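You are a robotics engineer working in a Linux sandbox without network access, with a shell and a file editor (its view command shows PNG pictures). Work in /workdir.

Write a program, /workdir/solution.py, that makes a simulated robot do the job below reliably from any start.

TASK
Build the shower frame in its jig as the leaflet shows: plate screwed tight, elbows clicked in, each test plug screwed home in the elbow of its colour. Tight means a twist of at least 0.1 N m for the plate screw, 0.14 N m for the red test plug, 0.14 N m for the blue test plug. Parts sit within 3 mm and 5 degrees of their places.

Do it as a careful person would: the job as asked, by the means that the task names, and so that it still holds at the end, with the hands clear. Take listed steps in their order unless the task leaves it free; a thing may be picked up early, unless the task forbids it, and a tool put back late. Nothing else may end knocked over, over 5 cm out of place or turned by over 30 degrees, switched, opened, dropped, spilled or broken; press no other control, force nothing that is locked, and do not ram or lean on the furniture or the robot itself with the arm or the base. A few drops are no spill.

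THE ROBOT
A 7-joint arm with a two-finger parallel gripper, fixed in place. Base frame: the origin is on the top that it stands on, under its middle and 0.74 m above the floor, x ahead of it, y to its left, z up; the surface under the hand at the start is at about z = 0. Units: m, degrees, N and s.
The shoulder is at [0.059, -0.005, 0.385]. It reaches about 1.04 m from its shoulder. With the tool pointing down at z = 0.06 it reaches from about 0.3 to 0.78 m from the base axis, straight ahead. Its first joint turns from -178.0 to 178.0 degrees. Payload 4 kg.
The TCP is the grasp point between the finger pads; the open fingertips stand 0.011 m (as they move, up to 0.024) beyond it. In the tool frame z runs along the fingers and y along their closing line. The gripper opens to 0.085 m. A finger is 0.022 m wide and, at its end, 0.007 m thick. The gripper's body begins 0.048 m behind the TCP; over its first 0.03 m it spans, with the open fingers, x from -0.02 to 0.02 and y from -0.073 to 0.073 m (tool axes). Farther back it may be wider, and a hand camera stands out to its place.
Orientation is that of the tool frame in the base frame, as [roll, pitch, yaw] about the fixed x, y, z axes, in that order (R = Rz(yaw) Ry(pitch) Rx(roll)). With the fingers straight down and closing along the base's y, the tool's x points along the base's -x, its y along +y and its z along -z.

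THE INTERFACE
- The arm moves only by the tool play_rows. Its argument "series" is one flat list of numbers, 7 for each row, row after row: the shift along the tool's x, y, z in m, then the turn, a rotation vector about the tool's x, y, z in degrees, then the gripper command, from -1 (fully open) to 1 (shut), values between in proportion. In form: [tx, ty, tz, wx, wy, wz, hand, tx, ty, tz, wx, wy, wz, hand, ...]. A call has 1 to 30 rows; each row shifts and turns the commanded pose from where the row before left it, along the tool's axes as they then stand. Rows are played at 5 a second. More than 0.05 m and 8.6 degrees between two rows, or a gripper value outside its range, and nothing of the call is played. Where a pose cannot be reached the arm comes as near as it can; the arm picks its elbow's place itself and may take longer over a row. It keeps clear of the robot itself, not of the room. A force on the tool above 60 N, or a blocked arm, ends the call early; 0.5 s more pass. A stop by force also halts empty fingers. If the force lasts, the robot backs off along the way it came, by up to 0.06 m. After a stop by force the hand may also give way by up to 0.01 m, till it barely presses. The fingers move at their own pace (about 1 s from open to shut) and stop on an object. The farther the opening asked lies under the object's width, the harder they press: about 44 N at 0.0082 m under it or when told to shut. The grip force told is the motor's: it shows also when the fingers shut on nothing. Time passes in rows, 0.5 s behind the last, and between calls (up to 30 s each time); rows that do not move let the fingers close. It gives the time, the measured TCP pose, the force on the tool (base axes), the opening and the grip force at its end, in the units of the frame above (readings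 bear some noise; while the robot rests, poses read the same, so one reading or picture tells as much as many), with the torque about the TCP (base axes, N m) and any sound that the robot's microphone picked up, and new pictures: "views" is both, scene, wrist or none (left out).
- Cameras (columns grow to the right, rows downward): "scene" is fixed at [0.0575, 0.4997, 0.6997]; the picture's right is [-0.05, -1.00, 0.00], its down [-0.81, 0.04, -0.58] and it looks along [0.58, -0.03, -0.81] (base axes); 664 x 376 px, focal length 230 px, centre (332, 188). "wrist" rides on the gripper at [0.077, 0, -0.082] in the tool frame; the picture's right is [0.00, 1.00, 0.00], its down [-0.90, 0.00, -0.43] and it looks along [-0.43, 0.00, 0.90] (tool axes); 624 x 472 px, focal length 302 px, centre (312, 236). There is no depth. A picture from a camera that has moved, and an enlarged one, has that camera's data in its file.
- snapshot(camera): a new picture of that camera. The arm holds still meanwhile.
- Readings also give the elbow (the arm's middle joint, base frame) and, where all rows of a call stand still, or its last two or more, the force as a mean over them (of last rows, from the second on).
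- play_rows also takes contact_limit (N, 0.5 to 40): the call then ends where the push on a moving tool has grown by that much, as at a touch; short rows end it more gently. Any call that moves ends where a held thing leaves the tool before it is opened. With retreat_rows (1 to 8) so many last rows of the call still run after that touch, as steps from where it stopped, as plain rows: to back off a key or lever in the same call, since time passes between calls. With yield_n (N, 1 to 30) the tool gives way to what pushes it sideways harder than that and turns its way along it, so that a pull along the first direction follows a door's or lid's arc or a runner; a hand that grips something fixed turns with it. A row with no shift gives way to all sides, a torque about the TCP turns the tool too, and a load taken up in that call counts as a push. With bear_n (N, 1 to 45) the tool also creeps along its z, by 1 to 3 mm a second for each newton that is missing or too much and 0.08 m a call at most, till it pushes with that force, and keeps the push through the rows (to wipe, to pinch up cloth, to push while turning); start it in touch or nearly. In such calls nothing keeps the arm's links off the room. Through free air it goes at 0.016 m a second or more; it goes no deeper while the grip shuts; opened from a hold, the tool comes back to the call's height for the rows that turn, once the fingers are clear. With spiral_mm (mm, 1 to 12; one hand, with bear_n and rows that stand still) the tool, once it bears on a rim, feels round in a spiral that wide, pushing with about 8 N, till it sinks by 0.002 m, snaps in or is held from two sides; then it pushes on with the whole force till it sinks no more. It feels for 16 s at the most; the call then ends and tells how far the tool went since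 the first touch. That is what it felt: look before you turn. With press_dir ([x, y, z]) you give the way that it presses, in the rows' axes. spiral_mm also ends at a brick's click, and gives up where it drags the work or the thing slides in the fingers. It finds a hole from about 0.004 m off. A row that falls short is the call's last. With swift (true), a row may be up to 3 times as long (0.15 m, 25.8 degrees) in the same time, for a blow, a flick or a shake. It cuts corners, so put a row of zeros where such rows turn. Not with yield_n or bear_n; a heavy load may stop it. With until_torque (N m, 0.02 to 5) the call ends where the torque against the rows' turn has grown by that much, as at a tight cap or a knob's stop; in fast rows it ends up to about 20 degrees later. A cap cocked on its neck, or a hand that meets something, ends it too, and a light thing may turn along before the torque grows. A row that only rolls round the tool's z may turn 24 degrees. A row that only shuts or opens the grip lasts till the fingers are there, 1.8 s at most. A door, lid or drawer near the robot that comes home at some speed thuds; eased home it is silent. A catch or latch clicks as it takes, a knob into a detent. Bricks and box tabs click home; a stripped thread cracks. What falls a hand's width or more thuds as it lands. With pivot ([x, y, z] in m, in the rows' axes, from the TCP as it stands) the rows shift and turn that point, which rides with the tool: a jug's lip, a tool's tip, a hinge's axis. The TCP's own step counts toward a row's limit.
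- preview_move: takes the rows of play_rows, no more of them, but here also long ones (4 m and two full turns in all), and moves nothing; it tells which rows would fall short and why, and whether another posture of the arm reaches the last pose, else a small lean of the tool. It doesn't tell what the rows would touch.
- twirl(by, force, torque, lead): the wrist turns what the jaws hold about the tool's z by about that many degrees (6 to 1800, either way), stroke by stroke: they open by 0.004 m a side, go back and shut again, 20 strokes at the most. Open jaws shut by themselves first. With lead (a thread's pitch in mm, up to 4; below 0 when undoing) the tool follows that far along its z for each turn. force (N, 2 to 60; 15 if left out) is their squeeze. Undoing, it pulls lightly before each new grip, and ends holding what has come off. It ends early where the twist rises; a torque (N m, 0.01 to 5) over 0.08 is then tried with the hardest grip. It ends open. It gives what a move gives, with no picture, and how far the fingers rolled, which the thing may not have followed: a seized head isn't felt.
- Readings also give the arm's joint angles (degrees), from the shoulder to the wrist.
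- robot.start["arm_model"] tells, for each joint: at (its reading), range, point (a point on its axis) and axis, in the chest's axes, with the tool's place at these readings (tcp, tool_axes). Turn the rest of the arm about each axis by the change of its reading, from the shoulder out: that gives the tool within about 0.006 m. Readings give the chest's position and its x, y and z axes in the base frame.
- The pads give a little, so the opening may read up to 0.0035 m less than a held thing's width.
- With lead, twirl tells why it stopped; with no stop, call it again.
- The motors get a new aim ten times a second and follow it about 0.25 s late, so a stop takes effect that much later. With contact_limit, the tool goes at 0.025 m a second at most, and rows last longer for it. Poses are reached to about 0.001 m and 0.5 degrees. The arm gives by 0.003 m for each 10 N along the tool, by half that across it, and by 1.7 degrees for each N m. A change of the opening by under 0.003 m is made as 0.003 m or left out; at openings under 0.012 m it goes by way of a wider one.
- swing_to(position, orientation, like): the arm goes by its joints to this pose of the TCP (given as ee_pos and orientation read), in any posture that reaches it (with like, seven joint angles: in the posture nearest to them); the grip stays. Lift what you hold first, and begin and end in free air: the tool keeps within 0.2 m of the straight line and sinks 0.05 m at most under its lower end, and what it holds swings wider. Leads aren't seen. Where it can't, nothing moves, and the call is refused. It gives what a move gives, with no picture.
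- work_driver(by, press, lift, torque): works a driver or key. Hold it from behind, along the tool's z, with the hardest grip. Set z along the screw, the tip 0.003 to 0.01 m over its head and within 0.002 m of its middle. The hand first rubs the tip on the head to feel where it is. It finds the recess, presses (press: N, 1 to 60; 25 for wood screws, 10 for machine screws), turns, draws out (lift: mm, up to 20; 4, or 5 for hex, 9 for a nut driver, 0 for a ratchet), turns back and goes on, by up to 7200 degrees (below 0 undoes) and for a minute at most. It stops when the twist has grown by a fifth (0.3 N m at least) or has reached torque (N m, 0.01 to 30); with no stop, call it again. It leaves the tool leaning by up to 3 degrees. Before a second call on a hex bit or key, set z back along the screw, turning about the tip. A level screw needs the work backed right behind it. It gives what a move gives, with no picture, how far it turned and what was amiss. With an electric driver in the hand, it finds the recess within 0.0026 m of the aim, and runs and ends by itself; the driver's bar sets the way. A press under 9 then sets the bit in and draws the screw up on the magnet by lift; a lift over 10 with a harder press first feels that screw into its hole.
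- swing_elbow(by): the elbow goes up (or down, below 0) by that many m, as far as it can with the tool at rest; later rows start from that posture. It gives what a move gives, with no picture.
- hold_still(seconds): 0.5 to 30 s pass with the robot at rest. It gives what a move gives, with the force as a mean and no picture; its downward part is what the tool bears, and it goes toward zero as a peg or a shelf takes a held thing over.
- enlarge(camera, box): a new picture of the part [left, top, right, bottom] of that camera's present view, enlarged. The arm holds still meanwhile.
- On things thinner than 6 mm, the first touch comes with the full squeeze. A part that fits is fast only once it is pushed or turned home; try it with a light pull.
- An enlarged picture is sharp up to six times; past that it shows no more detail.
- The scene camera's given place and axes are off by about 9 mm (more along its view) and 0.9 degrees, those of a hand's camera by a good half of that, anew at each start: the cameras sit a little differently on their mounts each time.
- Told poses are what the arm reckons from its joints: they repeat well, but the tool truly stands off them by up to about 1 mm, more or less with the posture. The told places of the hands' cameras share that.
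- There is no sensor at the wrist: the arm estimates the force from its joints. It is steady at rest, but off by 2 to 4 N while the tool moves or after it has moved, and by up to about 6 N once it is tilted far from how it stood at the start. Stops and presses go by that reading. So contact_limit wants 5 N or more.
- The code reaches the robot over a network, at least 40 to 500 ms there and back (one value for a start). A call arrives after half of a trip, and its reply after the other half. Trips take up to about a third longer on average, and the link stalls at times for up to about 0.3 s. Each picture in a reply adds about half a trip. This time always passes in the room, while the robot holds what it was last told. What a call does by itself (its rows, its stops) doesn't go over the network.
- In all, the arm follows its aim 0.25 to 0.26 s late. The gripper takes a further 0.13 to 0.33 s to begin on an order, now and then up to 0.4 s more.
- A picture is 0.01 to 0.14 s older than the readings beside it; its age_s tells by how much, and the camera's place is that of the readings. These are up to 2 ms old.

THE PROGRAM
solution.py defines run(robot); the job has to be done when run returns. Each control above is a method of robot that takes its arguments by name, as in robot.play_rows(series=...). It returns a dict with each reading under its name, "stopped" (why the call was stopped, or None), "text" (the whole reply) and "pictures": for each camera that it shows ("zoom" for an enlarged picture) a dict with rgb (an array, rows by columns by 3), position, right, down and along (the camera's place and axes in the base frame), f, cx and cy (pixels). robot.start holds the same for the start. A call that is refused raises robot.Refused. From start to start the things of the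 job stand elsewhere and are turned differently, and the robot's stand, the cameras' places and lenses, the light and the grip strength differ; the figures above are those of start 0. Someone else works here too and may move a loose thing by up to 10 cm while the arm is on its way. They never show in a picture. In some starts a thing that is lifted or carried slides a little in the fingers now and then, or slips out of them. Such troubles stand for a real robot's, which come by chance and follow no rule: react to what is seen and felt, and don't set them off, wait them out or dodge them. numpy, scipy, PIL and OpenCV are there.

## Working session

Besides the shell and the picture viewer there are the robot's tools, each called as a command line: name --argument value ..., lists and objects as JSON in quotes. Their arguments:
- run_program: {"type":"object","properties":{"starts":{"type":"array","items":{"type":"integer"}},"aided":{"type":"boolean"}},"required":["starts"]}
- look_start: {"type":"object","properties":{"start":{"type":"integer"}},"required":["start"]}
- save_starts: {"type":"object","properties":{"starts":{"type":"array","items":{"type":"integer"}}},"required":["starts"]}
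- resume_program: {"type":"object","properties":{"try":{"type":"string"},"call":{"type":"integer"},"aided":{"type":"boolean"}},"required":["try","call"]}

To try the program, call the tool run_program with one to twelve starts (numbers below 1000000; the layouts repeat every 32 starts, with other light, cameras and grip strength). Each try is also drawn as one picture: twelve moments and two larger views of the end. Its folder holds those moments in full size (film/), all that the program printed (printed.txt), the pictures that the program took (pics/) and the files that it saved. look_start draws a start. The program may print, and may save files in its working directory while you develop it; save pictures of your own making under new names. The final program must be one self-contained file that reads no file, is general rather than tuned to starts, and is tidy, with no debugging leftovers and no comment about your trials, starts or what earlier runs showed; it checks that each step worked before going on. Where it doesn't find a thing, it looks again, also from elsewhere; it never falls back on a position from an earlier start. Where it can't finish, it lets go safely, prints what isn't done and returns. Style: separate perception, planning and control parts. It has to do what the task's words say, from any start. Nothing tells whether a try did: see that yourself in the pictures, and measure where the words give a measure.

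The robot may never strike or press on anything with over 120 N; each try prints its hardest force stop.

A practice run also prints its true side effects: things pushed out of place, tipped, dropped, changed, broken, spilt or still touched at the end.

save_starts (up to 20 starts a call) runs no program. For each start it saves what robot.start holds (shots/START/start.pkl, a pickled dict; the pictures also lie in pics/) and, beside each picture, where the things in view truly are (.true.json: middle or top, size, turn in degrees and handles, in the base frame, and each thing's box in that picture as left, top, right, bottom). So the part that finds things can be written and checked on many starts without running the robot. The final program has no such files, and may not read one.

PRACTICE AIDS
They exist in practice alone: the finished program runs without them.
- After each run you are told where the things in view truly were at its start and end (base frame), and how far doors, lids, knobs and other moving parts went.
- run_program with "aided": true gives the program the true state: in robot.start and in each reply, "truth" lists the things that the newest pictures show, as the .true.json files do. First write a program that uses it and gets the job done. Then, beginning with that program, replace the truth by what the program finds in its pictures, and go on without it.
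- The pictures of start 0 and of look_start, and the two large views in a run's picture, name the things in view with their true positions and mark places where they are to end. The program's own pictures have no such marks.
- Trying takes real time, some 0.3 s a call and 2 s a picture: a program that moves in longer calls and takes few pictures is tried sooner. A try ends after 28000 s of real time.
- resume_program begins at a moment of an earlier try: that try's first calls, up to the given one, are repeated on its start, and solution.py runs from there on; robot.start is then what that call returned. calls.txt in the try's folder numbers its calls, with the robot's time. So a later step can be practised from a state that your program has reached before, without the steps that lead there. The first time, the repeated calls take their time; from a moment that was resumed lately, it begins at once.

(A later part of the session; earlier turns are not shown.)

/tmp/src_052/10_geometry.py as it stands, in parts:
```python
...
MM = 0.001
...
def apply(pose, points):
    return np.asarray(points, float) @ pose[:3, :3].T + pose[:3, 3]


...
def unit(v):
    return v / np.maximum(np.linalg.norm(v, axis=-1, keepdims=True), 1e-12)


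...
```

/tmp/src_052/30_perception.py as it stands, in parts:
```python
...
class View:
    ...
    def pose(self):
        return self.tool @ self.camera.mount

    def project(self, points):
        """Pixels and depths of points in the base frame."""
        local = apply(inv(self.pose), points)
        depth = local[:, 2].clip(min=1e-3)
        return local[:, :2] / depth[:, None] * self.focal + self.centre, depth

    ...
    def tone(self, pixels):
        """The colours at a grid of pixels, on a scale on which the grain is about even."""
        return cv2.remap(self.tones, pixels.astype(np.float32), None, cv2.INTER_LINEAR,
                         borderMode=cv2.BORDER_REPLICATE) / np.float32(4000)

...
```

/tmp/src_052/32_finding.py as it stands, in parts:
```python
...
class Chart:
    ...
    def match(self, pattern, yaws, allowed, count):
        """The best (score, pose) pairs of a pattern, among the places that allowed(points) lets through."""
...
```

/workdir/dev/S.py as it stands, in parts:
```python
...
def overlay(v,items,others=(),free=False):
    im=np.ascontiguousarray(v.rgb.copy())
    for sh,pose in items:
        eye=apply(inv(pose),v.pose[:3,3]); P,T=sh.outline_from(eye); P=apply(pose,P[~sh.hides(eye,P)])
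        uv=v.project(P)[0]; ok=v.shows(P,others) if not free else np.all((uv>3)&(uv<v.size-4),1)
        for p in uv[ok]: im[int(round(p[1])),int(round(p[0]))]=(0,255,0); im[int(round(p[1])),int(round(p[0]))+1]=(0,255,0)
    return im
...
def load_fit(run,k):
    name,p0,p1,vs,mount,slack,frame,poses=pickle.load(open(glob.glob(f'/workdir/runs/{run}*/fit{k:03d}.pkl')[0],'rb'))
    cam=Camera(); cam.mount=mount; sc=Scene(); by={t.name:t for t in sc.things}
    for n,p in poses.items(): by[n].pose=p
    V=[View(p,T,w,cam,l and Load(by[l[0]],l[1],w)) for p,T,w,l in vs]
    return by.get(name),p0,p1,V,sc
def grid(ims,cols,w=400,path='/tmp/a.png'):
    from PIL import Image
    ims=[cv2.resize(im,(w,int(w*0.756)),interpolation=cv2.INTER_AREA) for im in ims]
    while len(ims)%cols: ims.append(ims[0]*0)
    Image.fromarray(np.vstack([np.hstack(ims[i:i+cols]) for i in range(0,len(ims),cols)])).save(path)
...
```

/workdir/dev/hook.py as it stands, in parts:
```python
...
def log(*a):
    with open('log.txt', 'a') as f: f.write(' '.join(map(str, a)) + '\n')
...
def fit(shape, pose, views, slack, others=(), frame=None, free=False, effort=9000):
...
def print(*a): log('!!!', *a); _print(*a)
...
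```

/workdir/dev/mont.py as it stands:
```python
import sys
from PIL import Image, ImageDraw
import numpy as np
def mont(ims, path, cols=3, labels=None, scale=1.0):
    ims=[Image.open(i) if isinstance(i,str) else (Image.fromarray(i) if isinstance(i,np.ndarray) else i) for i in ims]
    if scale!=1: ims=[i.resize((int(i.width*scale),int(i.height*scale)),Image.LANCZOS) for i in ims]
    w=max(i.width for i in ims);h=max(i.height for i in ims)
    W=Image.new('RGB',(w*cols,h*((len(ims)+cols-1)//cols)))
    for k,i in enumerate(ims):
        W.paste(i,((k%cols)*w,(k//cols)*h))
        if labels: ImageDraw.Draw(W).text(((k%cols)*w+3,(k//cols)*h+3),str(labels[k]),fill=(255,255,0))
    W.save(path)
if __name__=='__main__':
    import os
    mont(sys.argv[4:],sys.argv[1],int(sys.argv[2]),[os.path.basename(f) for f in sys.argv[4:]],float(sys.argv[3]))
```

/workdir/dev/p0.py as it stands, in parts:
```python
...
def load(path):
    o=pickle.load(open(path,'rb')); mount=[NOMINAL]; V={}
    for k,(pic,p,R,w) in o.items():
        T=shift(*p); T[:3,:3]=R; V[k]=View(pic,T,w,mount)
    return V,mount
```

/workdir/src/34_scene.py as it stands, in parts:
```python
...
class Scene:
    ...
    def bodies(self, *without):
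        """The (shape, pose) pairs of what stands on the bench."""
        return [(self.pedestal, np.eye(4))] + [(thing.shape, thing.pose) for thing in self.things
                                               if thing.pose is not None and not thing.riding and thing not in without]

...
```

View /tmp/a.png

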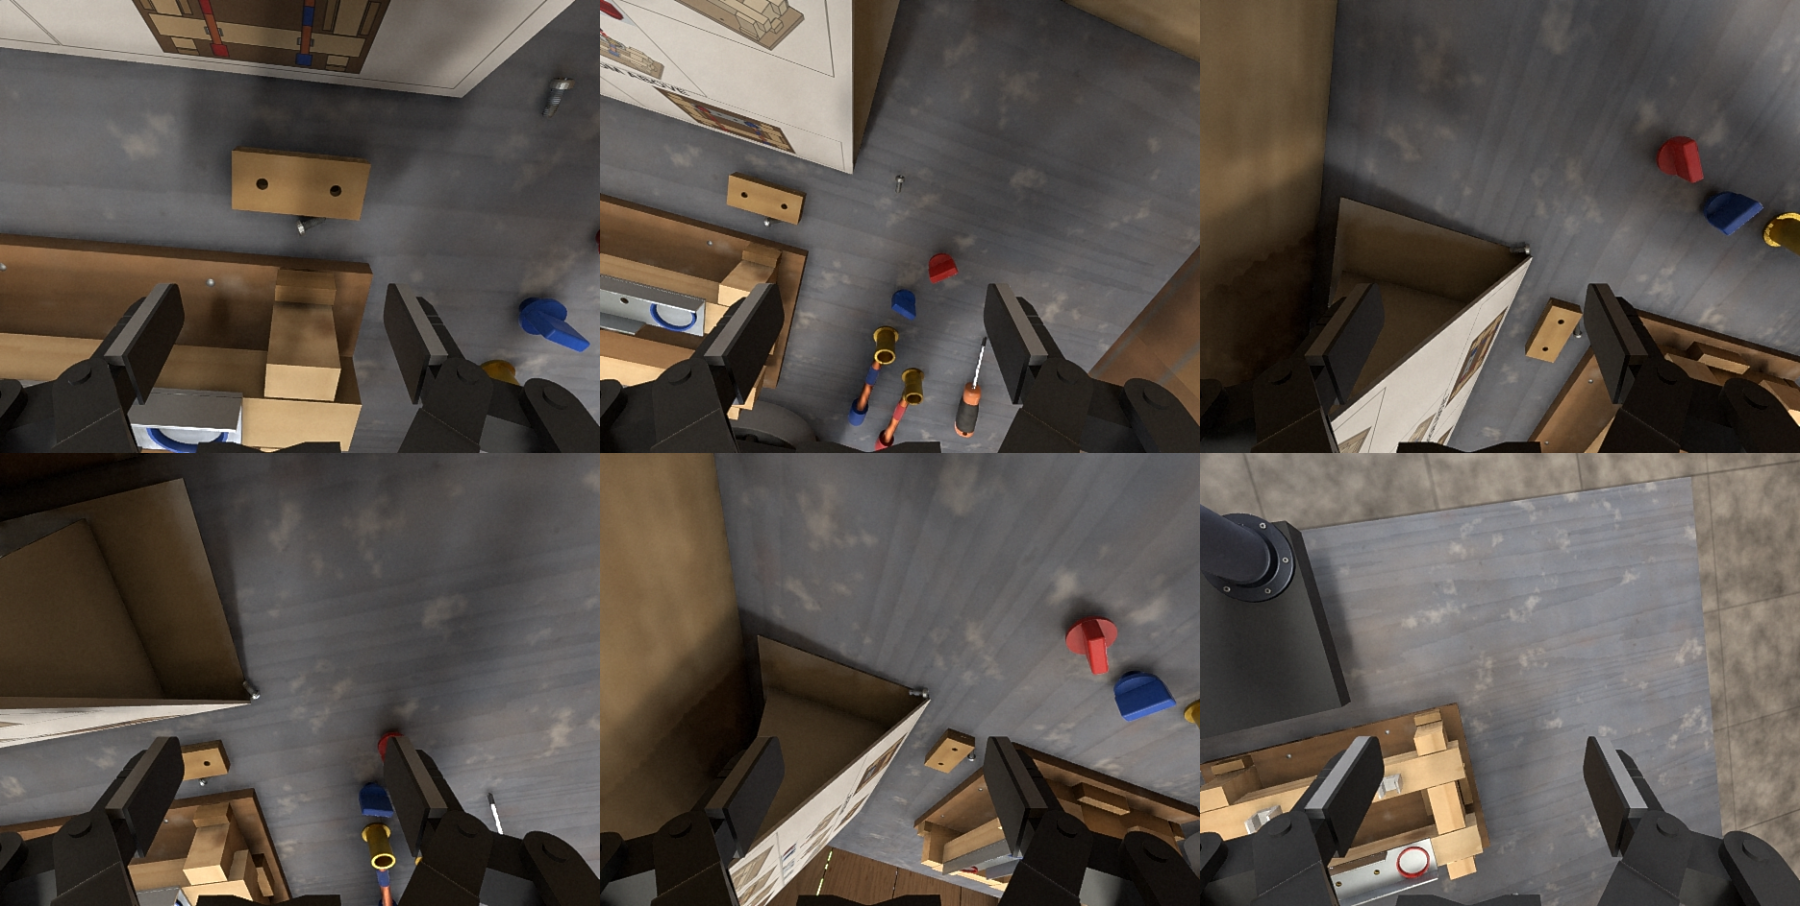

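```bash
cd /workdir && grep -n "=== 6" -A 60 runs/055_start200*/log.txt | sed 's/ q\[.*\] ez[^ ]*//; s/ T\[[^]]*\]//' | cut -c1-230 | head -75
```

```text
198:=== 6 first plate screw in its insert (call 180, cpu 29)
199- hunt first plate screw False
200-  #181 swing_to 0 {'like': [-11, 46, 0, 104, 0, 30, -1]} t419.9 [513.3, -85.3, 97.2] [-179.9, 0.1, -11.7] F[2.6, 0.1, 1.0] w85.1 g0
201-  #182 play_rows 5  t421.7 [513.0, -84.6, 78.2] [-179.9, 0.1, -11.7] F[2.0, -1.8, 2.0] w85.1 g0
202- fit50 search_screw first plate screw s0.55 n305 (547.5 -96.9 7.4 y8.81 t79.0) d[0.3  0.1  1.56][-8.65  0.    1.68]
203- fit51 search_screw first plate screw s0.54 n305 (547.5 -96.9 7.4 y8.84 t79.0) d[ 0.23 -2.14  1.19][10.95  0.   -2.13]
204- fit52 search_screw first plate screw s0.15 n298 (535.7 -98.4 7.4 y58.27 t79.0) d[-1.88  2.36 -9.66][-17.93  -0.     3.49]
205- fit53 search_screw first plate screw s0.24 n284 (538.0 -101.4 7.4 y69.63 t79.0) d[ -1.95   0.44 -10.03][-9.45  0.    1.84]
206- fit54 search_screw first plate screw s0.24 n275 (539.7 -101.2 7.4 y91.98 t79.0) d[-1.76  0.52 -9.06][-11.76   0.     2.29]
207- fit55 search_screw first plate screw s0.27 n282 (549.5 -96.8 7.4 y106.67 t79.0) d[-1.18 -8.37 -6.08][-6.55 -0.    1.27]
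208- fit56 search_screw first plate screw s0.27 n307 (548.4 -98.3 7.4 y117.02 t79.0) d[-1.86 -5.81 -9.55][ 2.93  0.   -0.57]
209- fit57 search_screw first plate screw s0.26 n311 (545.0 -98.6 7.4 y118.13 t79.0) d[-1.72 -1.31 -8.87][21.47  0.   -4.17]
210- fit58 search_screw first plate screw s0.23 n265 (543.4 -101.5 7.4 y168.72 t79.0) d[-1.67  3.44 -8.59][-8.56  0.    1.66]
211- fit59 search_screw first plate screw s0.24 n266 (548.5 -95.5 7.4 y-179.72 t79.0) d[ -2.36  -1.52 -12.16][-0.27  0.    0.05]
212- fit60 search_screw first plate screw s0.24 n283 (548.7 -94.3 7.4 y-162.33 t79.0) d[ -2.49   0.1  -12.83][ 2.29  0.   -0.44]
213- fit61 search_screw first plate screw s0.23 n288 (544.4 -98.2 7.4 y-133.47 t79.0) d[-1.28  3.1  -6.61][-6.41  0.    1.25]
214- fit62 search_screw first plate screw s0.27 n278 (547.6 -97.7 7.4 y-105.13 t79.0) d[-1.44  6.04 -7.42][-14.6    0.     2.84]
215- fit63 search_screw first plate screw s0.30 n280 (547.6 -97.5 7.4 y-94.99 t79.0) d[-1.06  6.61 -5.44][-4.92  0.    0.96]
216- fit64 search_screw first plate screw s0.32 n300 (542.2 -96.5 7.4 y-77.35 t79.0) d[-1.    1.24 -5.14][-2.6   0.    0.51]
217- fit65 search_screw first plate screw s0.27 n304 (542.9 -95.4 7.4 y-54.11 t79.0) d[-1.02  2.41 -5.23][-5.79  0.    1.12]
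218- fit66 search_screw first plate screw s0.27 n303 (538.6 -95.8 7.4 y-47.22 t79.0) d[-1.45 -0.61 -7.44][ 7.08  0.   -1.38]
219- fit67 search_screw first plate screw s0.34 n301 (547.5 -95.5 7.4 y-0.96 t79.0) d[0.13 3.6  0.68][-18.69   0.     3.63]
220- fit68 search_screw first plate screw s0.30 n204 (544.9 -96.2 7.9 y0.00 t0.0) d[ 3.85  0.85 -0.13][0. 0. 0.]
221- fit69 search_screw first plate screw s0.26 n218 (542.8 -96.4 16.8 y0.00 t0.0) d[ 1.8  0.6 -0.3][0. 0. 0.]
222- fit70 search_screw first plate screw s0.25 n247 (538.3 -96.5 5.6 y180.00 t180.0) d[ 2.67  0.51 -0.54][0. 0. 0.]
223-  #184 play_rows 4  t425.4 [513.7, -84.9, 137.7] [-179.9, 0.0, -11.7] F[1.8, -1.5, -1.5] w85.1 g0
224-  #185 swing_to 0 {'like': [-8, 44, 0, 95, 0, 41, -93]} t431.3 [553.5, -69.7, 137.0] [-180.0, 0.0, -101.3] F[-0.1, -2.3, 2.2] w85.1 g0
225-  #186 play_rows 6  t433.4 [553.7, -69.7, 83.4] [-180.0, 0.0, -101.3] F[3.3, -3.4, -0.3] w85.1 g0
226-  #188 play_rows 4  t436.0 [553.8, -69.5, 167.6] [-180.0, 0.0, -101.3] F[3.1, -1.7, -3.5] w85.1 g0
227-  #189 swing_to 0 {'like': [-15, 48, 0, 99, 0, 34, 94]} t446.4 [529.9, -126.0, 97.1] [-180.0, 0.1, 78.7] F[3.2, -1.3, 0.0] w85.1 g0
228-  #190 play_rows 5  t448.4 [529.5, -126.0, 83.1] [-180.0, 0.1, 78.7] F[2.3, -2.3, 1.5] w85.1 g0
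229- fit71 refit first plate screw s0.62 n588 (547.2 -96.9 5.9 y8.90 t80.8) d[ 1.48  0.07 -0.62][-0.15  1.77  0.02]
230-  truth mixer plate [0.357, 0.165, 0.088] -90.0 t0; plate screw [0.453, 0.03, 0.004] -8.0 t79; plate screw [0.543, -0.098, 0.004] -116.0 t79;
231- found (547.2 -96.9 5.9 y8.90 t80.8) middle [541.17 -97.83   4.86]
232- hunt second plate screw False
233-  #192 play_rows 3  t450.9 [529.5, -125.9, 97.3] [179.9, 0.1, 78.7] F[1.9, -2.7, -0.7] w85.1 g0
234-  #193 swing_to 0 {'like': [1, 42, 0, 115, 0, 23, 124]} t453.6 [462.6, 3.7, 97.4] [179.9, -0.1, 124.7] F[2.7, -3.4, 0.8] w85.1 g0
235-  #194 play_rows 5  t455.4 [462.8, 3.6, 78.3] [179.9, -0.2, 124.6] F[2.4, -3.3, 2.0] w85.1 g0
236- fit72 search_screw second plate screw s0.35 n173 (459.9 34.4 7.4 y0.25 t79.0) d[0.76 2.36 3.9 ][-0.25  0.    0.05]
237- fit73 search_screw second plate screw s0.30 n277 (449.5 35.5 7.4 y16.61 t79.0) d[-0.97  3.81 -5.01][ 3.33  0.   -0.65]
238- fit74 search_screw second plate screw s0.31 n274 (449.5 33.0 7.4 y24.17 t79.0) d[-1.04  1.73 -5.37][15.54  0.   -3.02]
239- fit75 search_screw second plate screw s0.27 n281 (449.1 31.5 7.4 y42.92 t79.0) d[-1.2   1.38 -6.19][16.77  0.   -3.26]
240- fit76 search_screw second plate screw s0.31 n271 (456.9 30.4 7.4 y93.01 t79.0) d[-1.04 -6.09 -5.37][-12.77   0.     2.48]
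241- fit77 search_screw second plate screw s0.29 n271 (457.1 31.0 7.4 y92.31 t79.0) d[-1.32 -5.79 -6.8 ][ 7.55  0.   -1.47]
242- fit78 search_screw second plate screw s0.54 n301 (448.8 35.2 7.4 y117.55 t79.0) d[-0.19  0.3  -0.99][ 2.4  -0.   -0.47]
243- fit79 search_screw second plate screw s0.43 n301 (449.1 35.5 7.4 y122.41 t79.0) d[-0.23 -1.48 -1.18][17.26  0.   -3.36]
244- fit80 search_screw second plate screw s0.30 n245 (454.3 34.4 7.4 y173.55 t79.0) d[-1.38 -3.42 -7.09][-13.3    0.     2.59]
245- fit81 search_screw second plate screw s0.30 n242 (452.1 35.1 7.4 y-160.05 t79.0) d[-1.15 -3.08 -5.94][-19.58  -0.     3.81]
246- fit82 search_screw second plate screw s0.35 n228 (452.8 31.7 7.4 y-152.16 t79.0) d[-1.24  0.86 -6.4 ][-7.69  0.    1.49]
247- fit83 search_screw second plate screw s0.35 n228 (452.8 31.7 7.4 y-152.12 t79.0) d[-1.17  1.38 -6.04][11.9   0.   -2.31]
248- fit84 search_screw second plate screw s0.25 n244 (452.1 33.5 7.4 y-129.87 t79.0) d[-1.29  0.26 -6.62][ 9.69  0.   -1.88]
249- fit85 search_screw second plate screw s0.32 n245 (457.0 30.9 7.4 y-92.46 t79.0) d[-0.92  6.1  -4.75][-7.4   0.    1.44]
250- fit86 search_screw second plate screw s0.28 n250 (456.9 33.8 7.4 y-92.71 t79.0) d[-1.07  6.15 -5.52][12.48  0.   -2.43]
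251- fit87 search_screw second plate screw s0.25 n262 (451.0 38.1 7.4 y-53.80 t79.0) d[-1.94  3.05 -9.99][-6.09 -0.    1.18]
252- fit88 search_screw second plate screw s0.30 n226 (456.9 27.4 7.4 y-58.14 t79.0) d[0.49 0.25 2.51][17.8   0.   -3.46]
253- fit89 search_screw second plate screw s0.18 n125 (461.6 30.5 7.4 y-5.74 t79.0) d[1.07 2.18 5.48][-13.99  -0.     2.72]
254- fit90 search_screw second plate screw s0.27 n181 (457.6 33.1 8.2 y0.00 t0.0) d[6.57 1.11 0.14][0. 0. 0.]
255- fit91 search_screw second plate screw s0.24 n204 (452.3 38.9 17.7 y0.00 t0.0) d[1.32 6.85 0.68][0. 0. 0.]
256- fit92 search_screw second plate screw s0.29 n218 (457.7 30.1 5.0 y180.00 t180.0) d[-6.7  -1.88  0.05][0. 0. 0.]
257-  #196 play_rows 3  t459.1 [462.7, 3.8, 117.0] [179.9, -0.2, 124.6] F[1.6, -1.8, -2.9] w85.1 g0
258-  #197 swing_to 0 {'like': [8, 40, 0, 113, 0, 27, -123]} t472.6 [470.2, 53.9, 117.1] [-179.8, 0.0, -115.4] F[1.9, -3.0, 1.3] w85.1 g0
```

```bash
cd /workdir && awk '/=== 6/{on=1} on' runs/055_start200*/log.txt | grep -v "search_screw" | sed 's/ q\[.*\] ez[^ ]*//; s/ T\[[^]]*\]//; s/ F\[[^]]*\]//; s/play_rows/p/; s/{.like[^}]*}//' | cut -c1-200 | sed -n '36,100p'
```

```text
  #211 p 6  t507.9 [515.9, -95.5, 52.1] [-179.9, 1.7, 9.0] w85.1 g0
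 fit98 refit first plate screw s0.59 n297 (547.5 -97.1 6.2 y8.80 t80.8) d[-0.3  -0.23  0.38][ 0.1   0.   -0.02]
  #213 p 1  t512.4 [516.0, -95.5, 52.2] [-179.9, 1.7, 9.0] w21.3 g0
  #214 p 5  t514.3 [550.0, -96.3, 48.3] [-179.9, 1.7, 9.0] w21.3 g0
 fit99 refit first plate screw s0.66 n288 (548.3 -96.6 6.3 y9.17 t80.8) d[0.05 0.34 0.83][-0.37 -0.    0.06]
  #216 p 4  t516.7 [549.9, -96.4, 48.4] [-179.9, 1.7, 9.0] w21.3 g0
  #217 p 6 {'contact_limit': 9} t518.8 [549.7, -96.0, 29.2] [-179.9, 1.7, 9.0] w21.3 g0
  #218 p 7 {'contact_limit': 6} t521.4 [550.2, -96.2, 24.2] [-179.9, 1.7, 9.0] w21.3 g0 stopped in row 7: the force on the tool changed by as much as was asked; the commanded pose now lies on the row'
  #219 p 1  t523.3 [550.3, -96.2, 24.4] [-180.0, 1.7, 9.0] w10.3 g48
  #220 p 5  t525.2 [550.5, -96.4, 35.9] [-179.9, 1.7, 9.0] w10.3 g48
 fit100 weigh first plate screw s0.79 n180 d[-0.36  0.06 -0.47][-0.55 -1.88 -0.  ]
  #222 p 6  t528.5 [550.6, -96.2, 151.4] [-180.0, 1.7, 9.0] w10.3 g48
  #223 swing_to 0  t534.0 [595.0, -112.2, 150.5] [179.9, 0.6, -75.5] w0.0 g38 heard: thud stopped: the held thing left the tool; the commanded pose is now the measured one
!!! first plate screw in its insert: the first plate screw has left the fingers
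  #224 p 1  t535.4 [595.2, -112.0, 150.6] [179.9, 0.6, -75.4] w14.8 g0
  #225 p 7  t537.7 [595.5, -112.0, 190.5] [-180.0, 0.5, -75.4] w14.8 g0
 hunt first plate screw (594.4 -110.1 1.1 y-75.77 t77.8)
  #226 p 1  t540.2 [595.5, -112.0, 190.2] [179.9, 0.6, -75.4] w85.1 g0
  #227 swing_to 0  t543.3 [582.3, -107.0, 109.7] [-167.3, 20.5, -68.5] w85.1 g0
  #228 p 5  t545.2 [582.5, -107.3, 83.3] [-167.3, 20.5, -68.5] w85.1 g0
  #230 p 5  t549.0 [583.2, -107.6, 180.5] [-167.3, 20.6, -68.7] w85.1 g0
  #231 swing_to 0  t552.0 [598.7, -101.7, 180.3] [-179.8, 0.2, -71.0] w85.1 g0
  #232 p 5  t553.9 [599.0, -101.7, 172.8] [-179.8, 0.2, -71.0] w85.1 g0
  #234 p 3  t556.1 [598.5, -102.0, 197.3] [179.9, -0.1, -71.1] w85.1 g0
  #235 swing_to 0  t560.4 [593.2, -98.1, 196.9] [179.8, -0.1, -11.1] w85.1 g0
  #236 p 5  t562.3 [593.5, -98.1, 172.3] [179.8, 0.0, -11.1] w85.1 g0
  #238 swing_to 0  t565.3 [585.7, -171.1, 159.3] [-167.6, 20.8, -69.0] w85.1 g0
  #240 swing_to 0  t575.3 [597.8, -107.1, 110.3] [-179.8, -24.0, 84.6] w85.1 g0
  #241 p 6  t577.5 [597.4, -106.6, 59.4] [-179.7, -24.0, 84.6] w85.1 g0
  #243 p 3  t580.8 [596.9, -107.5, 100.5] [-179.8, -24.0, 84.6] w85.1 g0
  #244 swing_to 0  t583.9 [542.9, -84.1, 100.8] [-179.9, -0.2, 83.4] w85.1 g0
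  #245 p 5  t585.8 [542.2, -84.4, 77.8] [-179.8, -0.2, 83.4] w85.1 g0
  #247 p 3  t589.2 [542.6, -84.5, 110.1] [-179.9, -0.2, 83.4] w85.1 g0
  #248 swing_to 0  t591.9 [529.5, -101.2, 110.2] [-167.6, -20.5, 51.7] w85.1 g0
  #249 p 6  t594.0 [529.7, -101.0, 67.3] [-167.6, -20.5, 51.8] w85.1 g0
  #251 p 4  t596.5 [529.4, -101.4, 115.6] [-167.7, -20.5, 51.8] w85.1 g0
  #252 swing_to 0  t602.2 [532.0, -61.6, 115.4] [-159.1, 11.9, -33.5] w85.1 g0
  #253 p 5  t604.1 [531.7, -61.8, 85.2] [-159.0, 11.9, -33.5] w85.1 g0
 fit164 refit first plate screw s0.41 n541 (553.6 -49.6 4.8 y155.36 t81.0) d[ 1.88 -0.77 -3.96][-11.98   1.92   1.38]
  #255 p 3  t606.8 [531.9, -61.7, 115.8] [-159.1, 11.8, -33.5] w85.1 g0
  #256 swing_to 0  t610.1 [483.5, 25.4, 115.8] [-179.9, -0.2, -29.2] w85.1 g0
  #257 p 5  t612.0 [483.8, 24.8, 78.0] [-179.9, -0.1, -29.3] w85.1 g0
  #259 p 5  t615.8 [459.8, 33.7, 93.6] [-179.9, -0.1, -28.5] w85.1 g0
  #261 p 6  t619.8 [481.7, 73.1, 77.8] [-180.0, 0.1, -23.1] w85.1 g0
  #263 p 3  t623.3 [481.0, 73.4, 117.0] [-180.0, 0.1, -23.1] w85.1 g0
  #264 swing_to 0  t626.1 [431.2, 27.2, 117.1] [-180.0, 0.1, 3.1] w85.1 g0
  #265 p 5  t627.9 [431.7, 27.4, 92.9] [-180.0, 0.1, 3.0] w85.1 g0
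  #267 p 4  t631.6 [431.1, 27.3, 136.3] [-180.0, 0.0, 3.0] w85.1 g0
  #268 swing_to 0  t635.7 [428.6, 0.9, 115.8] [-155.9, 0.1, 4.2] w85.1 g0
  #269 p 5  t637.6 [428.8, 0.8, 92.5] [-155.9, 0.0, 4.2] w85.1 g0
  #271 p 4  t640.2 [428.5, 0.4, 136.8] [-156.0, -0.1, 4.2] w85.1 g0
  #272 swing_to 0  t650.1 [475.7, 51.8, 115.8] [179.8, 0.0, -115.9] w85.1 g0
  #273 p 5  t652.0 [475.3, 52.4, 96.7] [179.8, 0.0, -115.8] w85.1 g0
 fit249 refit first plate screw s0.41 n535 (455.3 29.0 21.0 y112.47 t67.2) d[-1.16  1.07 -4.57][  8.31 -11.88  -0.96]
  #275 p 3  t654.6 [475.8, 52.4, 117.5] [179.8, 0.0, -115.8] w85.1 g0
  #276 swing_to 0  t657.2 [428.8, -135.7, 117.3] [-179.8, 0.0, -114.8] w85.1 g0
  #277 p 5  t659.0 [429.1, -135.6, 78.2] [-179.8, -0.1, -114.8] w85.1 g0
  #279 p 3  t662.4 [429.0, -135.4, 113.0] [-179.8, -0.1, -114.7] w85.1 g0
  #280 swing_to 0  t665.4 [480.2, 28.5, 112.8] [162.5, -9.6, -117.8] w85.1 g0
  #281 p 6  t667.6 [480.0, 28.2, 66.6] [162.5, -9.6, -117.8] w85.1 g0
  #283 p 4  t671.2 [480.9, 28.0, 113.3] [162.5, -9.9, -117.9] w85.1 g0
  #284 swing_to 0  t673.9 [485.4, 86.4, 113.1] [179.9, 0.1, -82.7] w85.1 g0
  #285 p 5  t675.8 [485.3, 85.9, 93.3] [179.8, 0.2, -82.7] w85.1 g0
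  #287 p 3  t679.4 [485.8, 86.1, 116.8] [179.9, 0.1, -82.7] w85.1 g0
  #288 swing_to 0  t681.2 [395.0, 77.7, 156.7] [-179.8, -0.3, -82.2] w85.1 g0
```

```bash
cd /workdir && awk '/=== 6/{on=1} on' runs/055_start200*/log.txt | grep -E "^ hunt|^ found|!!!|refit|truth" | cut -c1-170 | sed -n '8,70p'
```

```text
 found (449.1 34.7 5.9 y117.54 t78.0) middle [451.93  29.35   4.62]
 fit94 refit screw stand s0.88 n228 (479.1 39.8 -0.6 y89.91 t0.0) d[-0.35 -0.02 -1.68][ 0.    0.   -0.04]
 fit98 refit first plate screw s0.59 n297 (547.5 -97.1 6.2 y8.80 t80.8) d[-0.3  -0.23  0.38][ 0.1   0.   -0.02]
 fit99 refit first plate screw s0.66 n288 (548.3 -96.6 6.3 y9.17 t80.8) d[0.05 0.34 0.83][-0.37 -0.    0.06]
!!! first plate screw in its insert: the first plate screw has left the fingers
 hunt first plate screw (594.4 -110.1 1.1 y-75.77 t77.8)
 fit164 refit first plate screw s0.41 n541 (553.6 -49.6 4.8 y155.36 t81.0) d[ 1.88 -0.77 -3.96][-11.98   1.92   1.38]
 fit249 refit first plate screw s0.41 n535 (455.3 29.0 21.0 y112.47 t67.2) d[-1.16  1.07 -4.57][  8.31 -11.88  -0.96]
 fit334 refit first plate screw s0.34 n532 (384.1 46.3 87.0 y-177.77 t84.9) d[-2.29 -1.51 -0.7 ][ 1.24  5.86 -0.14]
  truth mixer plate [0.357, 0.165, 0.088] -90.0 t0;
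 found (455.3 29.0 21.0 y112.47 t67.2) middle [457.06  23.59  18.62]
 fit776 refit screw stand s0.93 n198 (479.3 40.3 -0.8 y89.98 t0.0) d[ 0.55 -0.24 -0.16][0.   0.   0.07]
 fit781 refit first plate screw s0.29 n262 (459.8 27.4 20.4 y88.93 t67.2) d[-0.67 -3.79 -2.96][21.69 -0.62 -9.11]
 hunt first plate screw (455.3 29.0 21.0 y112.47 t67.2)
 fit1055 refit first plate screw s0.46 n206 (541.8 222.1 4.0 y0.31 t100.9) d[ 3.06 -0.25 -2.21][ 0.13 21.87 -0.02]
  truth mixer plate [0.357, 0.165, 0.088] -90.0 t0;
 found (541.8 222.1 4.0 y0.31 t100.9) middle [547.79 222.16   5.16]
!!! first plate screw in its insert: found no way to take the first plate screw
 hunt first plate screw (541.8 222.1 4.0 y0.31 t100.9)
 fit1371 refit first plate screw s0.51 n289 (540.3 159.8 4.9 y-1.13 t90.8) d[ 2.46 -0.   -0.63][-1.31 11.83  0.15]
  truth mixer plate [0.357, 0.165, 0.088] -90.0 t0;
 found (540.3 159.8 4.9 y-1.13 t90.8) middle [546.46 159.96   4.98]
 fit1897 refit screw stand s0.90 n199 (479.1 40.2 -0.9 y89.97 t0.0) d[-0.18  0.16 -0.09][ 0.    0.   -0.01]
 fit1899 refit first plate screw s0.48 n265 (540.7 161.1 4.5 y-2.31 t90.8) d[ 0.39 -1.24 -0.38][ 1.18 -0.    0.02]
!!! first plate screw in its insert: found no way to take the first plate screw
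 hunt first plate screw (540.7 161.1 4.5 y-2.31 t90.8)
 fit1963 refit first plate screw s0.35 n361 (459.4 31.3 9.4 y-141.87 t62.4) d[-1.88  1.69  0.79][-15.62 -17.     1.8 ]
  truth mixer plate [0.357, 0.165, 0.088] -90.0 t0;
!!! first plate screw in its insert: can't find the first plate screw
 hunt first plate screw (540.7 161.1 4.5 y-2.31 t90.8)
 fit2615 refit first plate screw s0.33 n369 (541.6 -40.7 7.9 y173.30 t74.3) d[-0.76  1.88 -1.51][12.83 -4.83 -1.48]
  truth mixer plate [0.357, 0.165, 0.088] -90.0 t0;
!!! first plate screw in its insert: can't find the first plate screw
 hunt first plate screw (540.7 161.1 4.5 y-2.31 t90.8)
 fit3057 refit first plate screw s0.49 n269 (540.4 144.0 4.3 y-0.19 t91.5) d[ 2.99  0.64 -0.75][-0.9  12.47  0.1 ]
 fit3079 refit first plate screw s0.40 n276 (540.6 178.8 4.5 y-0.06 t92.2) d[ 2.79 -1.43 -1.14][ 0.24 13.23 -0.03]
 fit3101 refit first plate screw s0.55 n216 (541.0 132.9 4.7 y0.26 t98.6) d[ 2.47 -0.4  -1.41][-0.82 19.59  0.09]
 fit3249 refit first plate screw s0.36 n529 (382.7 316.0 79.0 y-0.57 t95.0) d[5.51 1.54 0.38][-0.51 16.03  0.06]
 fit3607 refit first plate screw s0.46 n360 (377.6 251.0 86.0 y-132.60 t83.1) d[ 1.16  6.91 -2.28][-13.49   4.02   1.55]
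  truth mixer plate [0.357, 0.165, 0.088] -90.0 t0;
 found (541.0 132.9 4.7 y0.26 t98.6) middle [547.13 133.     5.65]
 fit3608 refit screw stand s0.79 n245 (479.7 39.4 -1.2 y90.02 t0.0) d[-0.72 -0.57 -0.3 ][0.   0.   0.05]
 fit3610 refit first plate screw s0.35 n193 (541.9 130.7 5.5 y10.81 t98.6) d[-0.6   2.26 -0.92][-10.43   0.01  -1.58]
 hunt first plate screw (541.0 132.9 4.7 y0.26 t98.6)
 fit3632 refit first plate screw s0.40 n282 (540.6 177.5 4.8 y0.01 t92.1) d[ 2.47 -1.4  -1.05][ 0.2  13.12 -0.02]
  truth mixer plate [0.357, 0.165, 0.088] -90.0 t0;
 found (540.6 177.5 4.8 y0.01 t92.1) middle [546.79 177.45   5.03]
 fit4117 refit first plate screw s0.48 n270 (540.6 177.0 4.2 y2.82 t92.1) d[0.59 0.48 0.06][-2.81 -0.   -0.1 ]
!!! first plate screw in its insert: found no way to take the first plate screw
 hunt first plate screw (540.6 177.0 4.2 y2.82 t92.1)
  truth mixer plate [0.357, 0.165, 0.088] -90.0 t0;
!!! first plate screw in its insert: can't find the first plate screw
  truth housed stud [0.296, 0.301, 0.047] 0.0 t0; housed stud [0.296, 0.031, 0.047] 0.0 t0; drilled noggin [0.356, 0.165, 0.062] 90.0 t0; clip noggin [0.236, 0.166, 0.075
!!! <run_path>.Trouble: GAVE UP first plate screw in its insert
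```

```bash
cd /workdir/dev && head -30 F.py; echo ----; cat S.py; echo ---; cat t62.py | head -40; echo ---; cat ed.py; ls t6*.py; du -sh ../runs; df -h /workdir | tail -1
```

```text
from S import *
ims=[]
for a in sys.argv[2:]:
    th,p0,p1,V,sc=load_fit(sys.argv[1],int(a))
    ims+=[overlay(v,[(th.shape,p1)],sc.bodies(th)) for v in V]
grid(ims,2 if len(ims)<5 else 3,600 if len(ims)<5 else 420)
----
import glob,pickle,time,sys,json
exec(''.join(open(f).read() for f in sorted(glob.glob('/workdir/src/*.py'))))
from mont import mont
np.set_printoptions(suppress=True,linewidth=170,precision=2)
def survey_of(path,cache={}):
    import os
    cam=Camera(); V=[View(p,T,w,cam) for p,T,w in pickle.load(open(path+'/survey.pkl','rb'))]
    if os.path.exists(path+'/cal.pkl'): cam.mount,z=pickle.load(open(path+'/cal.pkl','rb'))
    else: z=cam.calibrate(V); pickle.dump((cam.mount,z),open(path+'/cal.pkl','wb'))
    return V,z
def overlay(v,items,others=(),free=False):
    im=np.ascontiguousarray(v.rgb.copy())
    for sh,pose in items:
        eye=apply(inv(pose),v.pose[:3,3]); P,T=sh.outline_from(eye); P=apply(pose,P[~sh.hides(eye,P)])
        uv=v.project(P)[0]; ok=v.shows(P,others) if not free else np.all((uv>3)&(uv<v.size-4),1)
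        for p in uv[ok]: im[int(round(p[1])),int(round(p[0]))]=(0,255,0); im[int(round(p[1])),int(round(p[0]))+1]=(0,255,0)
    return im
def truth(n):
    T=[]
    for c in ('scene','wrist'):
        for t in json.load(open(f'/workdir/shots/{n%32}/pics/000_{c}.true.json'))['things']:
            if not any(t['name']==u['name'] and t['centre']==u['centre'] for u in T): T.append(t)
    return T
def load_fit(run,k):
    name,p0,p1,vs,mount,slack,frame,poses=pickle.load(open(glob.glob(f'/workdir/runs/{run}*/fit{k:03d}.pkl')[0],'rb'))
    cam=Camera(); cam.mount=mount; sc=Scene(); by={t.name:t for t in sc.things}
    for n,p in poses.items(): by[n].pose=p
    V=[View(p,T,w,cam,l and Load(by[l[0]],l[1],w)) for p,T,w,l in vs]
    return by.get(name),p0,p1,V,sc
def grid(ims,cols,w=400,path='/tmp/a.png'):
    from PIL import Image
    ims=[cv2.resize(im,(w,int(w*0.756)),interpolation=cv2.INTER_AREA) for im in ims]
    while len(ims)%cols: ims.append(ims[0]*0)
    Image.fromarray(np.vstack([np.hstack(ims[i:i+cols]) for i in range(0,len(ims),cols)])).save(path)
def load_state(run,i):
    st=pickle.load(open(glob.glob(f'/workdir/runs/{run}*/state{i:02d}.pkl')[0],'rb'))
    sc=Scene(); by={t.name:t for t in sc.things}
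    for n,p,ip in st['things']: by[n].pose=p
    sc.studs=[by[n] for n in st['studs']]
    sc.__dict__.update(st['scene']); r=Reach.__new__(Reach); r.__dict__.update(st['reach'])
    return st,sc,Planner(r,sc)
_load_state=load_state
BASE,LAYOUTS=pickle.load(open('/workdir/dev/layouts.pkl','rb'))
def scene_of(level,poses):
    sc=Scene(); sc.level=level
    for t in sc.things: t.pose=None if poses.get(t.name) is None else poses[t.name].copy()
    sc.studs.sort(key=lambda s:s.pose[:3,3]@sc.jig.pose[:3,1]); r=Reach.__new__(Reach); r.__dict__.update(BASE['reach'])
    return dict(BASE),sc,Planner(r,sc)
def load_state(run,i):
    if i==1 and run in LAYOUTS: return scene_of(*LAYOUTS[run])
    if glob.glob(f'/workdir/runs/{run}*/state{i:02d}.pkl'): return _load_state(run,i)
    name,p0,p1,vs,mount,slack,frame,poses=next(d for d in (pickle.load(open(f,'rb')) for f in sorted(glob.glob(f'/workdir/runs/{run}*/fit*.pkl'))[::-1]) if d[-1])
    return scene_of(LAYOUTS[run][0],dict(poses,**{name:p1}))
def state_at_end(run):
    import re
    st,sc,pl=load_state(run,99); by={t.name:t for t in sc.things}
    if glob.glob(f'/workdir/runs/{run}*/state99.pkl'): return st,sc,pl
    s=open(f'/workdir/runs/{run}/log.txt').read(); s=s[s.rindex('\n==='):]
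    for n,x,y,z,w,t,m in re.findall(r' hunt ([a-z ]+?) [(FN].*?\n found \((\S+) (\S+) (\S+) y(\S+) t(\S+)\) middle \[(.*?)\]',s,re.S):
        th=by[n]; m=np.array(m.split(),float)*MM; c=np.mean(th.shape.bounds,axis=0)
        P=[flat(float(x)*MM,float(y)*MM,float(z)*MM,float(w))@turn(EY,p)@turn(EX,r) for p in range(-40,41,1) for r in range(0,360,2)]
        th.pose=min(P,key=lambda p:np.linalg.norm(apply(p,c)-m)*1e3+abs(angle_between(p[:3,2],EZ)-float(t))/2)
    return st,sc,pl
---
from S import *
def load_hunt(run,k):
    kind,name,args,vs,mount,poses,level,bc,colours,T=pickle.load(open(glob.glob(f'/workdir/runs/{run}*/hunt{k:02d}.pkl')[0],'rb'))
    cam=Camera(); cam.mount=mount; sc=Scene(); by={t.name:t for t in sc.things}
    for n,p in poses.items(): by[n].pose=p
    sc.level,sc.bench_colour=level,bc; t=by[name]; t.colours=colours
    return kind,t,args,[View(p,T_,w,cam) for p,T_,w in vs],sc,T
if __name__=='__main__':
    kind,t,args,V,sc,T=load_hunt(sys.argv[1],int(sys.argv[2]))
    grid([v.rgb for v in V],2,500)
---
class F:
    def __init__(s,p): s.p='/workdir/'+p; s.t=open(s.p).read()
    def rep(s,a,b):
        assert s.t.count(a)==1,(s.t.count(a),a); s.t=s.t.replace(a,b); return s
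    def sub(s,a,b,new):
        i=s.t.index(a); j=s.t.index(b,i) if b else len(s.t); s.t=s.t[:i]+new+s.t[j:]; return s
    def __enter__(s): return s
    def __exit__(s,*a):
        if a[0] is None: open(s.p,'w').write(s.t)
t6.py
t60.py
t61.py
t62.py
t63.py
t64.py
t65.py
t66.py
31G	../runs
/dev/vda        252G   32G   50G  40% /
```

```bash
cd /workdir/dev && cat > t67.py <<'E'
from S import *
ims=[]
for a in sys.argv[2:]:
    th,p0,p1,V,sc=load_fit(sys.argv[1],int(a))
    ims+=[overlay(v,[(th.shape,p1)],sc.bodies(th)) for v in V]
grid(ims,4,380)
E
OMP_NUM_THREADS=1 python t67.py 055_start200 164 249 334 1055 1371 3101 3607
```

```text
(no output)
```

View /tmp/a.png

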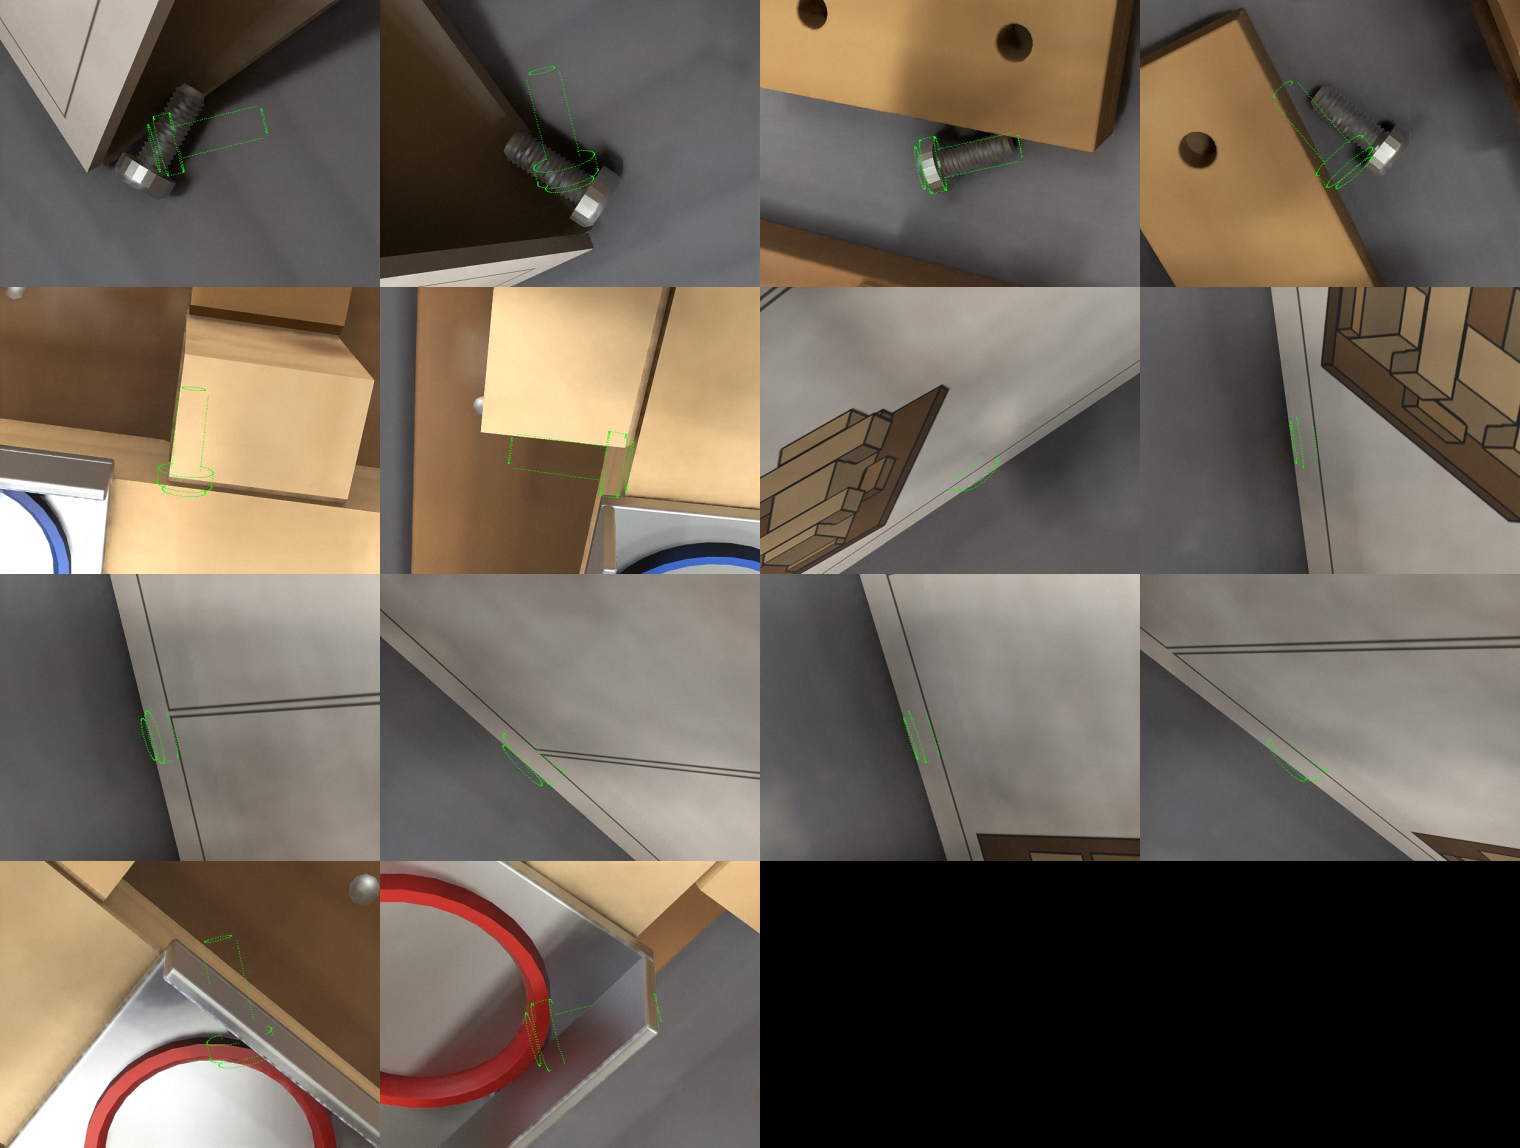

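```bash
cd /workdir/dev && cat > t68.py <<'E'
from S import *
import re,os
rows=[]
for d in sorted(glob.glob('/workdir/runs/0[45]*')):
    if not os.path.exists(d+'/log.txt'): continue
    on=False
    for l in open(d+'/log.txt'):
        if re.match(r' hunt \w+ plate screw',l): on=True
        elif l.startswith((' found','!!!','===')): on=False
        m=re.match(r' fit(\d+) refit (\w+) plate screw s(\S+) n(\d+) \((\S+) (\S+) (\S+) y(\S+) t(\S+)\)',l)
        if m and on and os.path.exists(d+f'/fit{int(m[1]):03d}.pkl'): rows.append((d.split('/')[-1],int(m[1]),float(m[3]),int(m[4]),float(m[9])))
pickle.dump(rows,open('/tmp/rows.pkl','wb')); print(len(rows)); s=np.array([r[2] for r in rows]); print(np.histogram(s,np.arange(0.2,0.95,0.05))[0])
print(collections.Counter(r[0][:3] for r in rows))
E
OMP_NUM_THREADS=1 python t68.py; cat drill2.py | head -60
```

```text
171
[ 1  3  4  5  8  7  6 10 33 44 21 16 10  0]
Counter({'053': 83, '051': 50, '055': 35, '050': 3})
# ---- development only: lets go of the screws on their way, to exercise the recovery
_hop = Looker.hop; PLAN = {}
def hop(s, joints):
    if not PLAN:
        PLAN.update({t.name: 3 for t in s.scene.screws}, rng=np.random.default_rng(int(np.asarray(s.first_picture['rgb'], np.int64).sum())))
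    rng, arm = PLAN['rng'], s.arm
    if s.load and PLAN.get(s.load.thing.name):
        upright = (arm.pose @ s.load.hold)[2, 2] > 0.9 and np.linalg.norm(arm.pose[:2, 3] - s.scene.stand.pose[:2, 3]) < 0.06
        if rng.uniform() < (0.85 if upright else 0.15):
            PLAN[s.load.thing.name] -= 1; share = max(0, rng.uniform(-0.3, 1))
            if share: _hop(s, arm.joints + share * (joints - arm.joints))
            print('DROP', s.load.thing.name, arm.pose[:3, 3]); arm.grip(0.015); arm.grip(0)
            return False
    return _hop(s, joints)
Looker.hop = hop
_specks = Scene.specks
def specks(s, chart):
    r = _specks(s, chart); log(f'  specks h{(chart.level - s.level) * 1e3:.0f} v{len(chart.views)}', [tuple(np.round(p[:2] * 1e3).astype(int).tolist()) for p in r[:5]])
    if chart.level == s.level and len(chart.views) < 6: dump_views('specks', s, s.screws[0], chart.views, chart.low + 0.2)
    return r
Scene.specks = specks
_ss = Scene.search_screw
def search_screw(s, screw, point, views):
    dump_views('screw', s, screw, views, point); r = _ss(s, screw, point, views); log('   ->', r and show(screw.pose), *truth_of(B[0].arm.robot, screw)); return r
Scene.search_screw = search_screw
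```

```bash
cd /workdir/dev && cat > t69.py <<'E'
from S import *
rows=pickle.load(open('/tmp/rows.pkl','rb'))
def strip(v,pose):
    axis=pose[:3,2]; mid=apply(pose,(0,0,-8*MM)); to=v.pose[:3,3]-mid; out=unit(to-axis*(to@axis)); side=np.cross(axis,out)
    s=np.arange(-6,6,0.1)*MM; t=np.linspace(-2,2,17)*MM
    P=mid+s[None,:,None]*axis+t[:,None,None]*side+np.sqrt((2.85*MM)**2-t**2)[:,None,None]*out
    return v.tone(v.project(P.reshape(-1,3))[0].reshape(17,-1,2)).mean(2)
S=[];ims=[]
for r in rows[::4]:
    th,p0,p1,V,sc=load_fit(r[0],r[1])
    if r[2]>0.6 and 60<r[4]<110:
        for v in V[:1]:
            a=strip(v,p1); ims.append(a); a=(a-a.mean(1,keepdims=True))*np.hanning(a.shape[1]); S.append(np.abs(np.fft.rfft(a,480)).mean(0))
f=np.fft.rfftfreq(480,0.1); m=np.mean(S,0)
print(len(S)); print([(round(x,2),round(y,1)) for x,y in zip(f[10:110:3].tolist(),m[10:110:3].tolist())])
ims=ims[:30]
from PIL import Image
im=np.hstack([np.vstack([np.pad(a,2) for a in ims[i::3]]) for i in range(3)]); Image.fromarray(cv2.resize(((im**2-10)*1.8).clip(0,255).astype(np.uint8),None,fx=3,fy=3)).save('/tmp/a.png')
E
OMP_NUM_THREADS=1 python t69.py
```

```text
28
[(0.21, 5.6), (0.27, 5.7), (0.33, 5.7), (0.4, 5.2), (0.46, 4.8), (0.52, 4.4), (0.58, 4.3), (0.65, 4.7), (0.71, 4.7), (0.77, 4.0), (0.83, 3.6), (0.9, 5.5), (0.96, 9.5), (1.02, 10.2), (1.08, 6.4), (1.15, 2.8), (1.21, 2.1), (1.27, 2.0), (1.33, 2.0), (1.4, 1.8), (1.46, 1.4), (1.52, 1.3), (1.58, 1.2), (1.65, 1.2), (1.71, 1.2), (1.77, 1.1), (1.83, 1.0), (1.9, 1.5), (1.96, 2.5), (2.02, 2.6), (2.08, 1.5), (2.15, 0.7), (2.21, 0.6), (2.27, 0.6)]Traceback (most recent call last):
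  File "/workdir/dev/t69.py", line 18, in <module>
    im=np.hstack([np.vstack([np.pad(a,2) for a in ims[i::3]]) for i in range(3)]); Image.fromarray(cv2.resize(((im**2-10)*1.8).clip(0,255).astype(np.uint8),None,fx=3,fy=3)).save('/tmp/a.png')
    return _nx.concatenate(arrs, 1, dtype=dtype, casting=casting)
           ~~~~~~~~~~~~~~~^^^^^^^^^^^^^^^^^^^^^^^^^^^^^^^^^^^^^^^
ValueError: all the input array dimensions except for the concatenation axis must match exactly, but along dimension 0, the array at index 0 has size 210 and the array at index 1 has size 189
```

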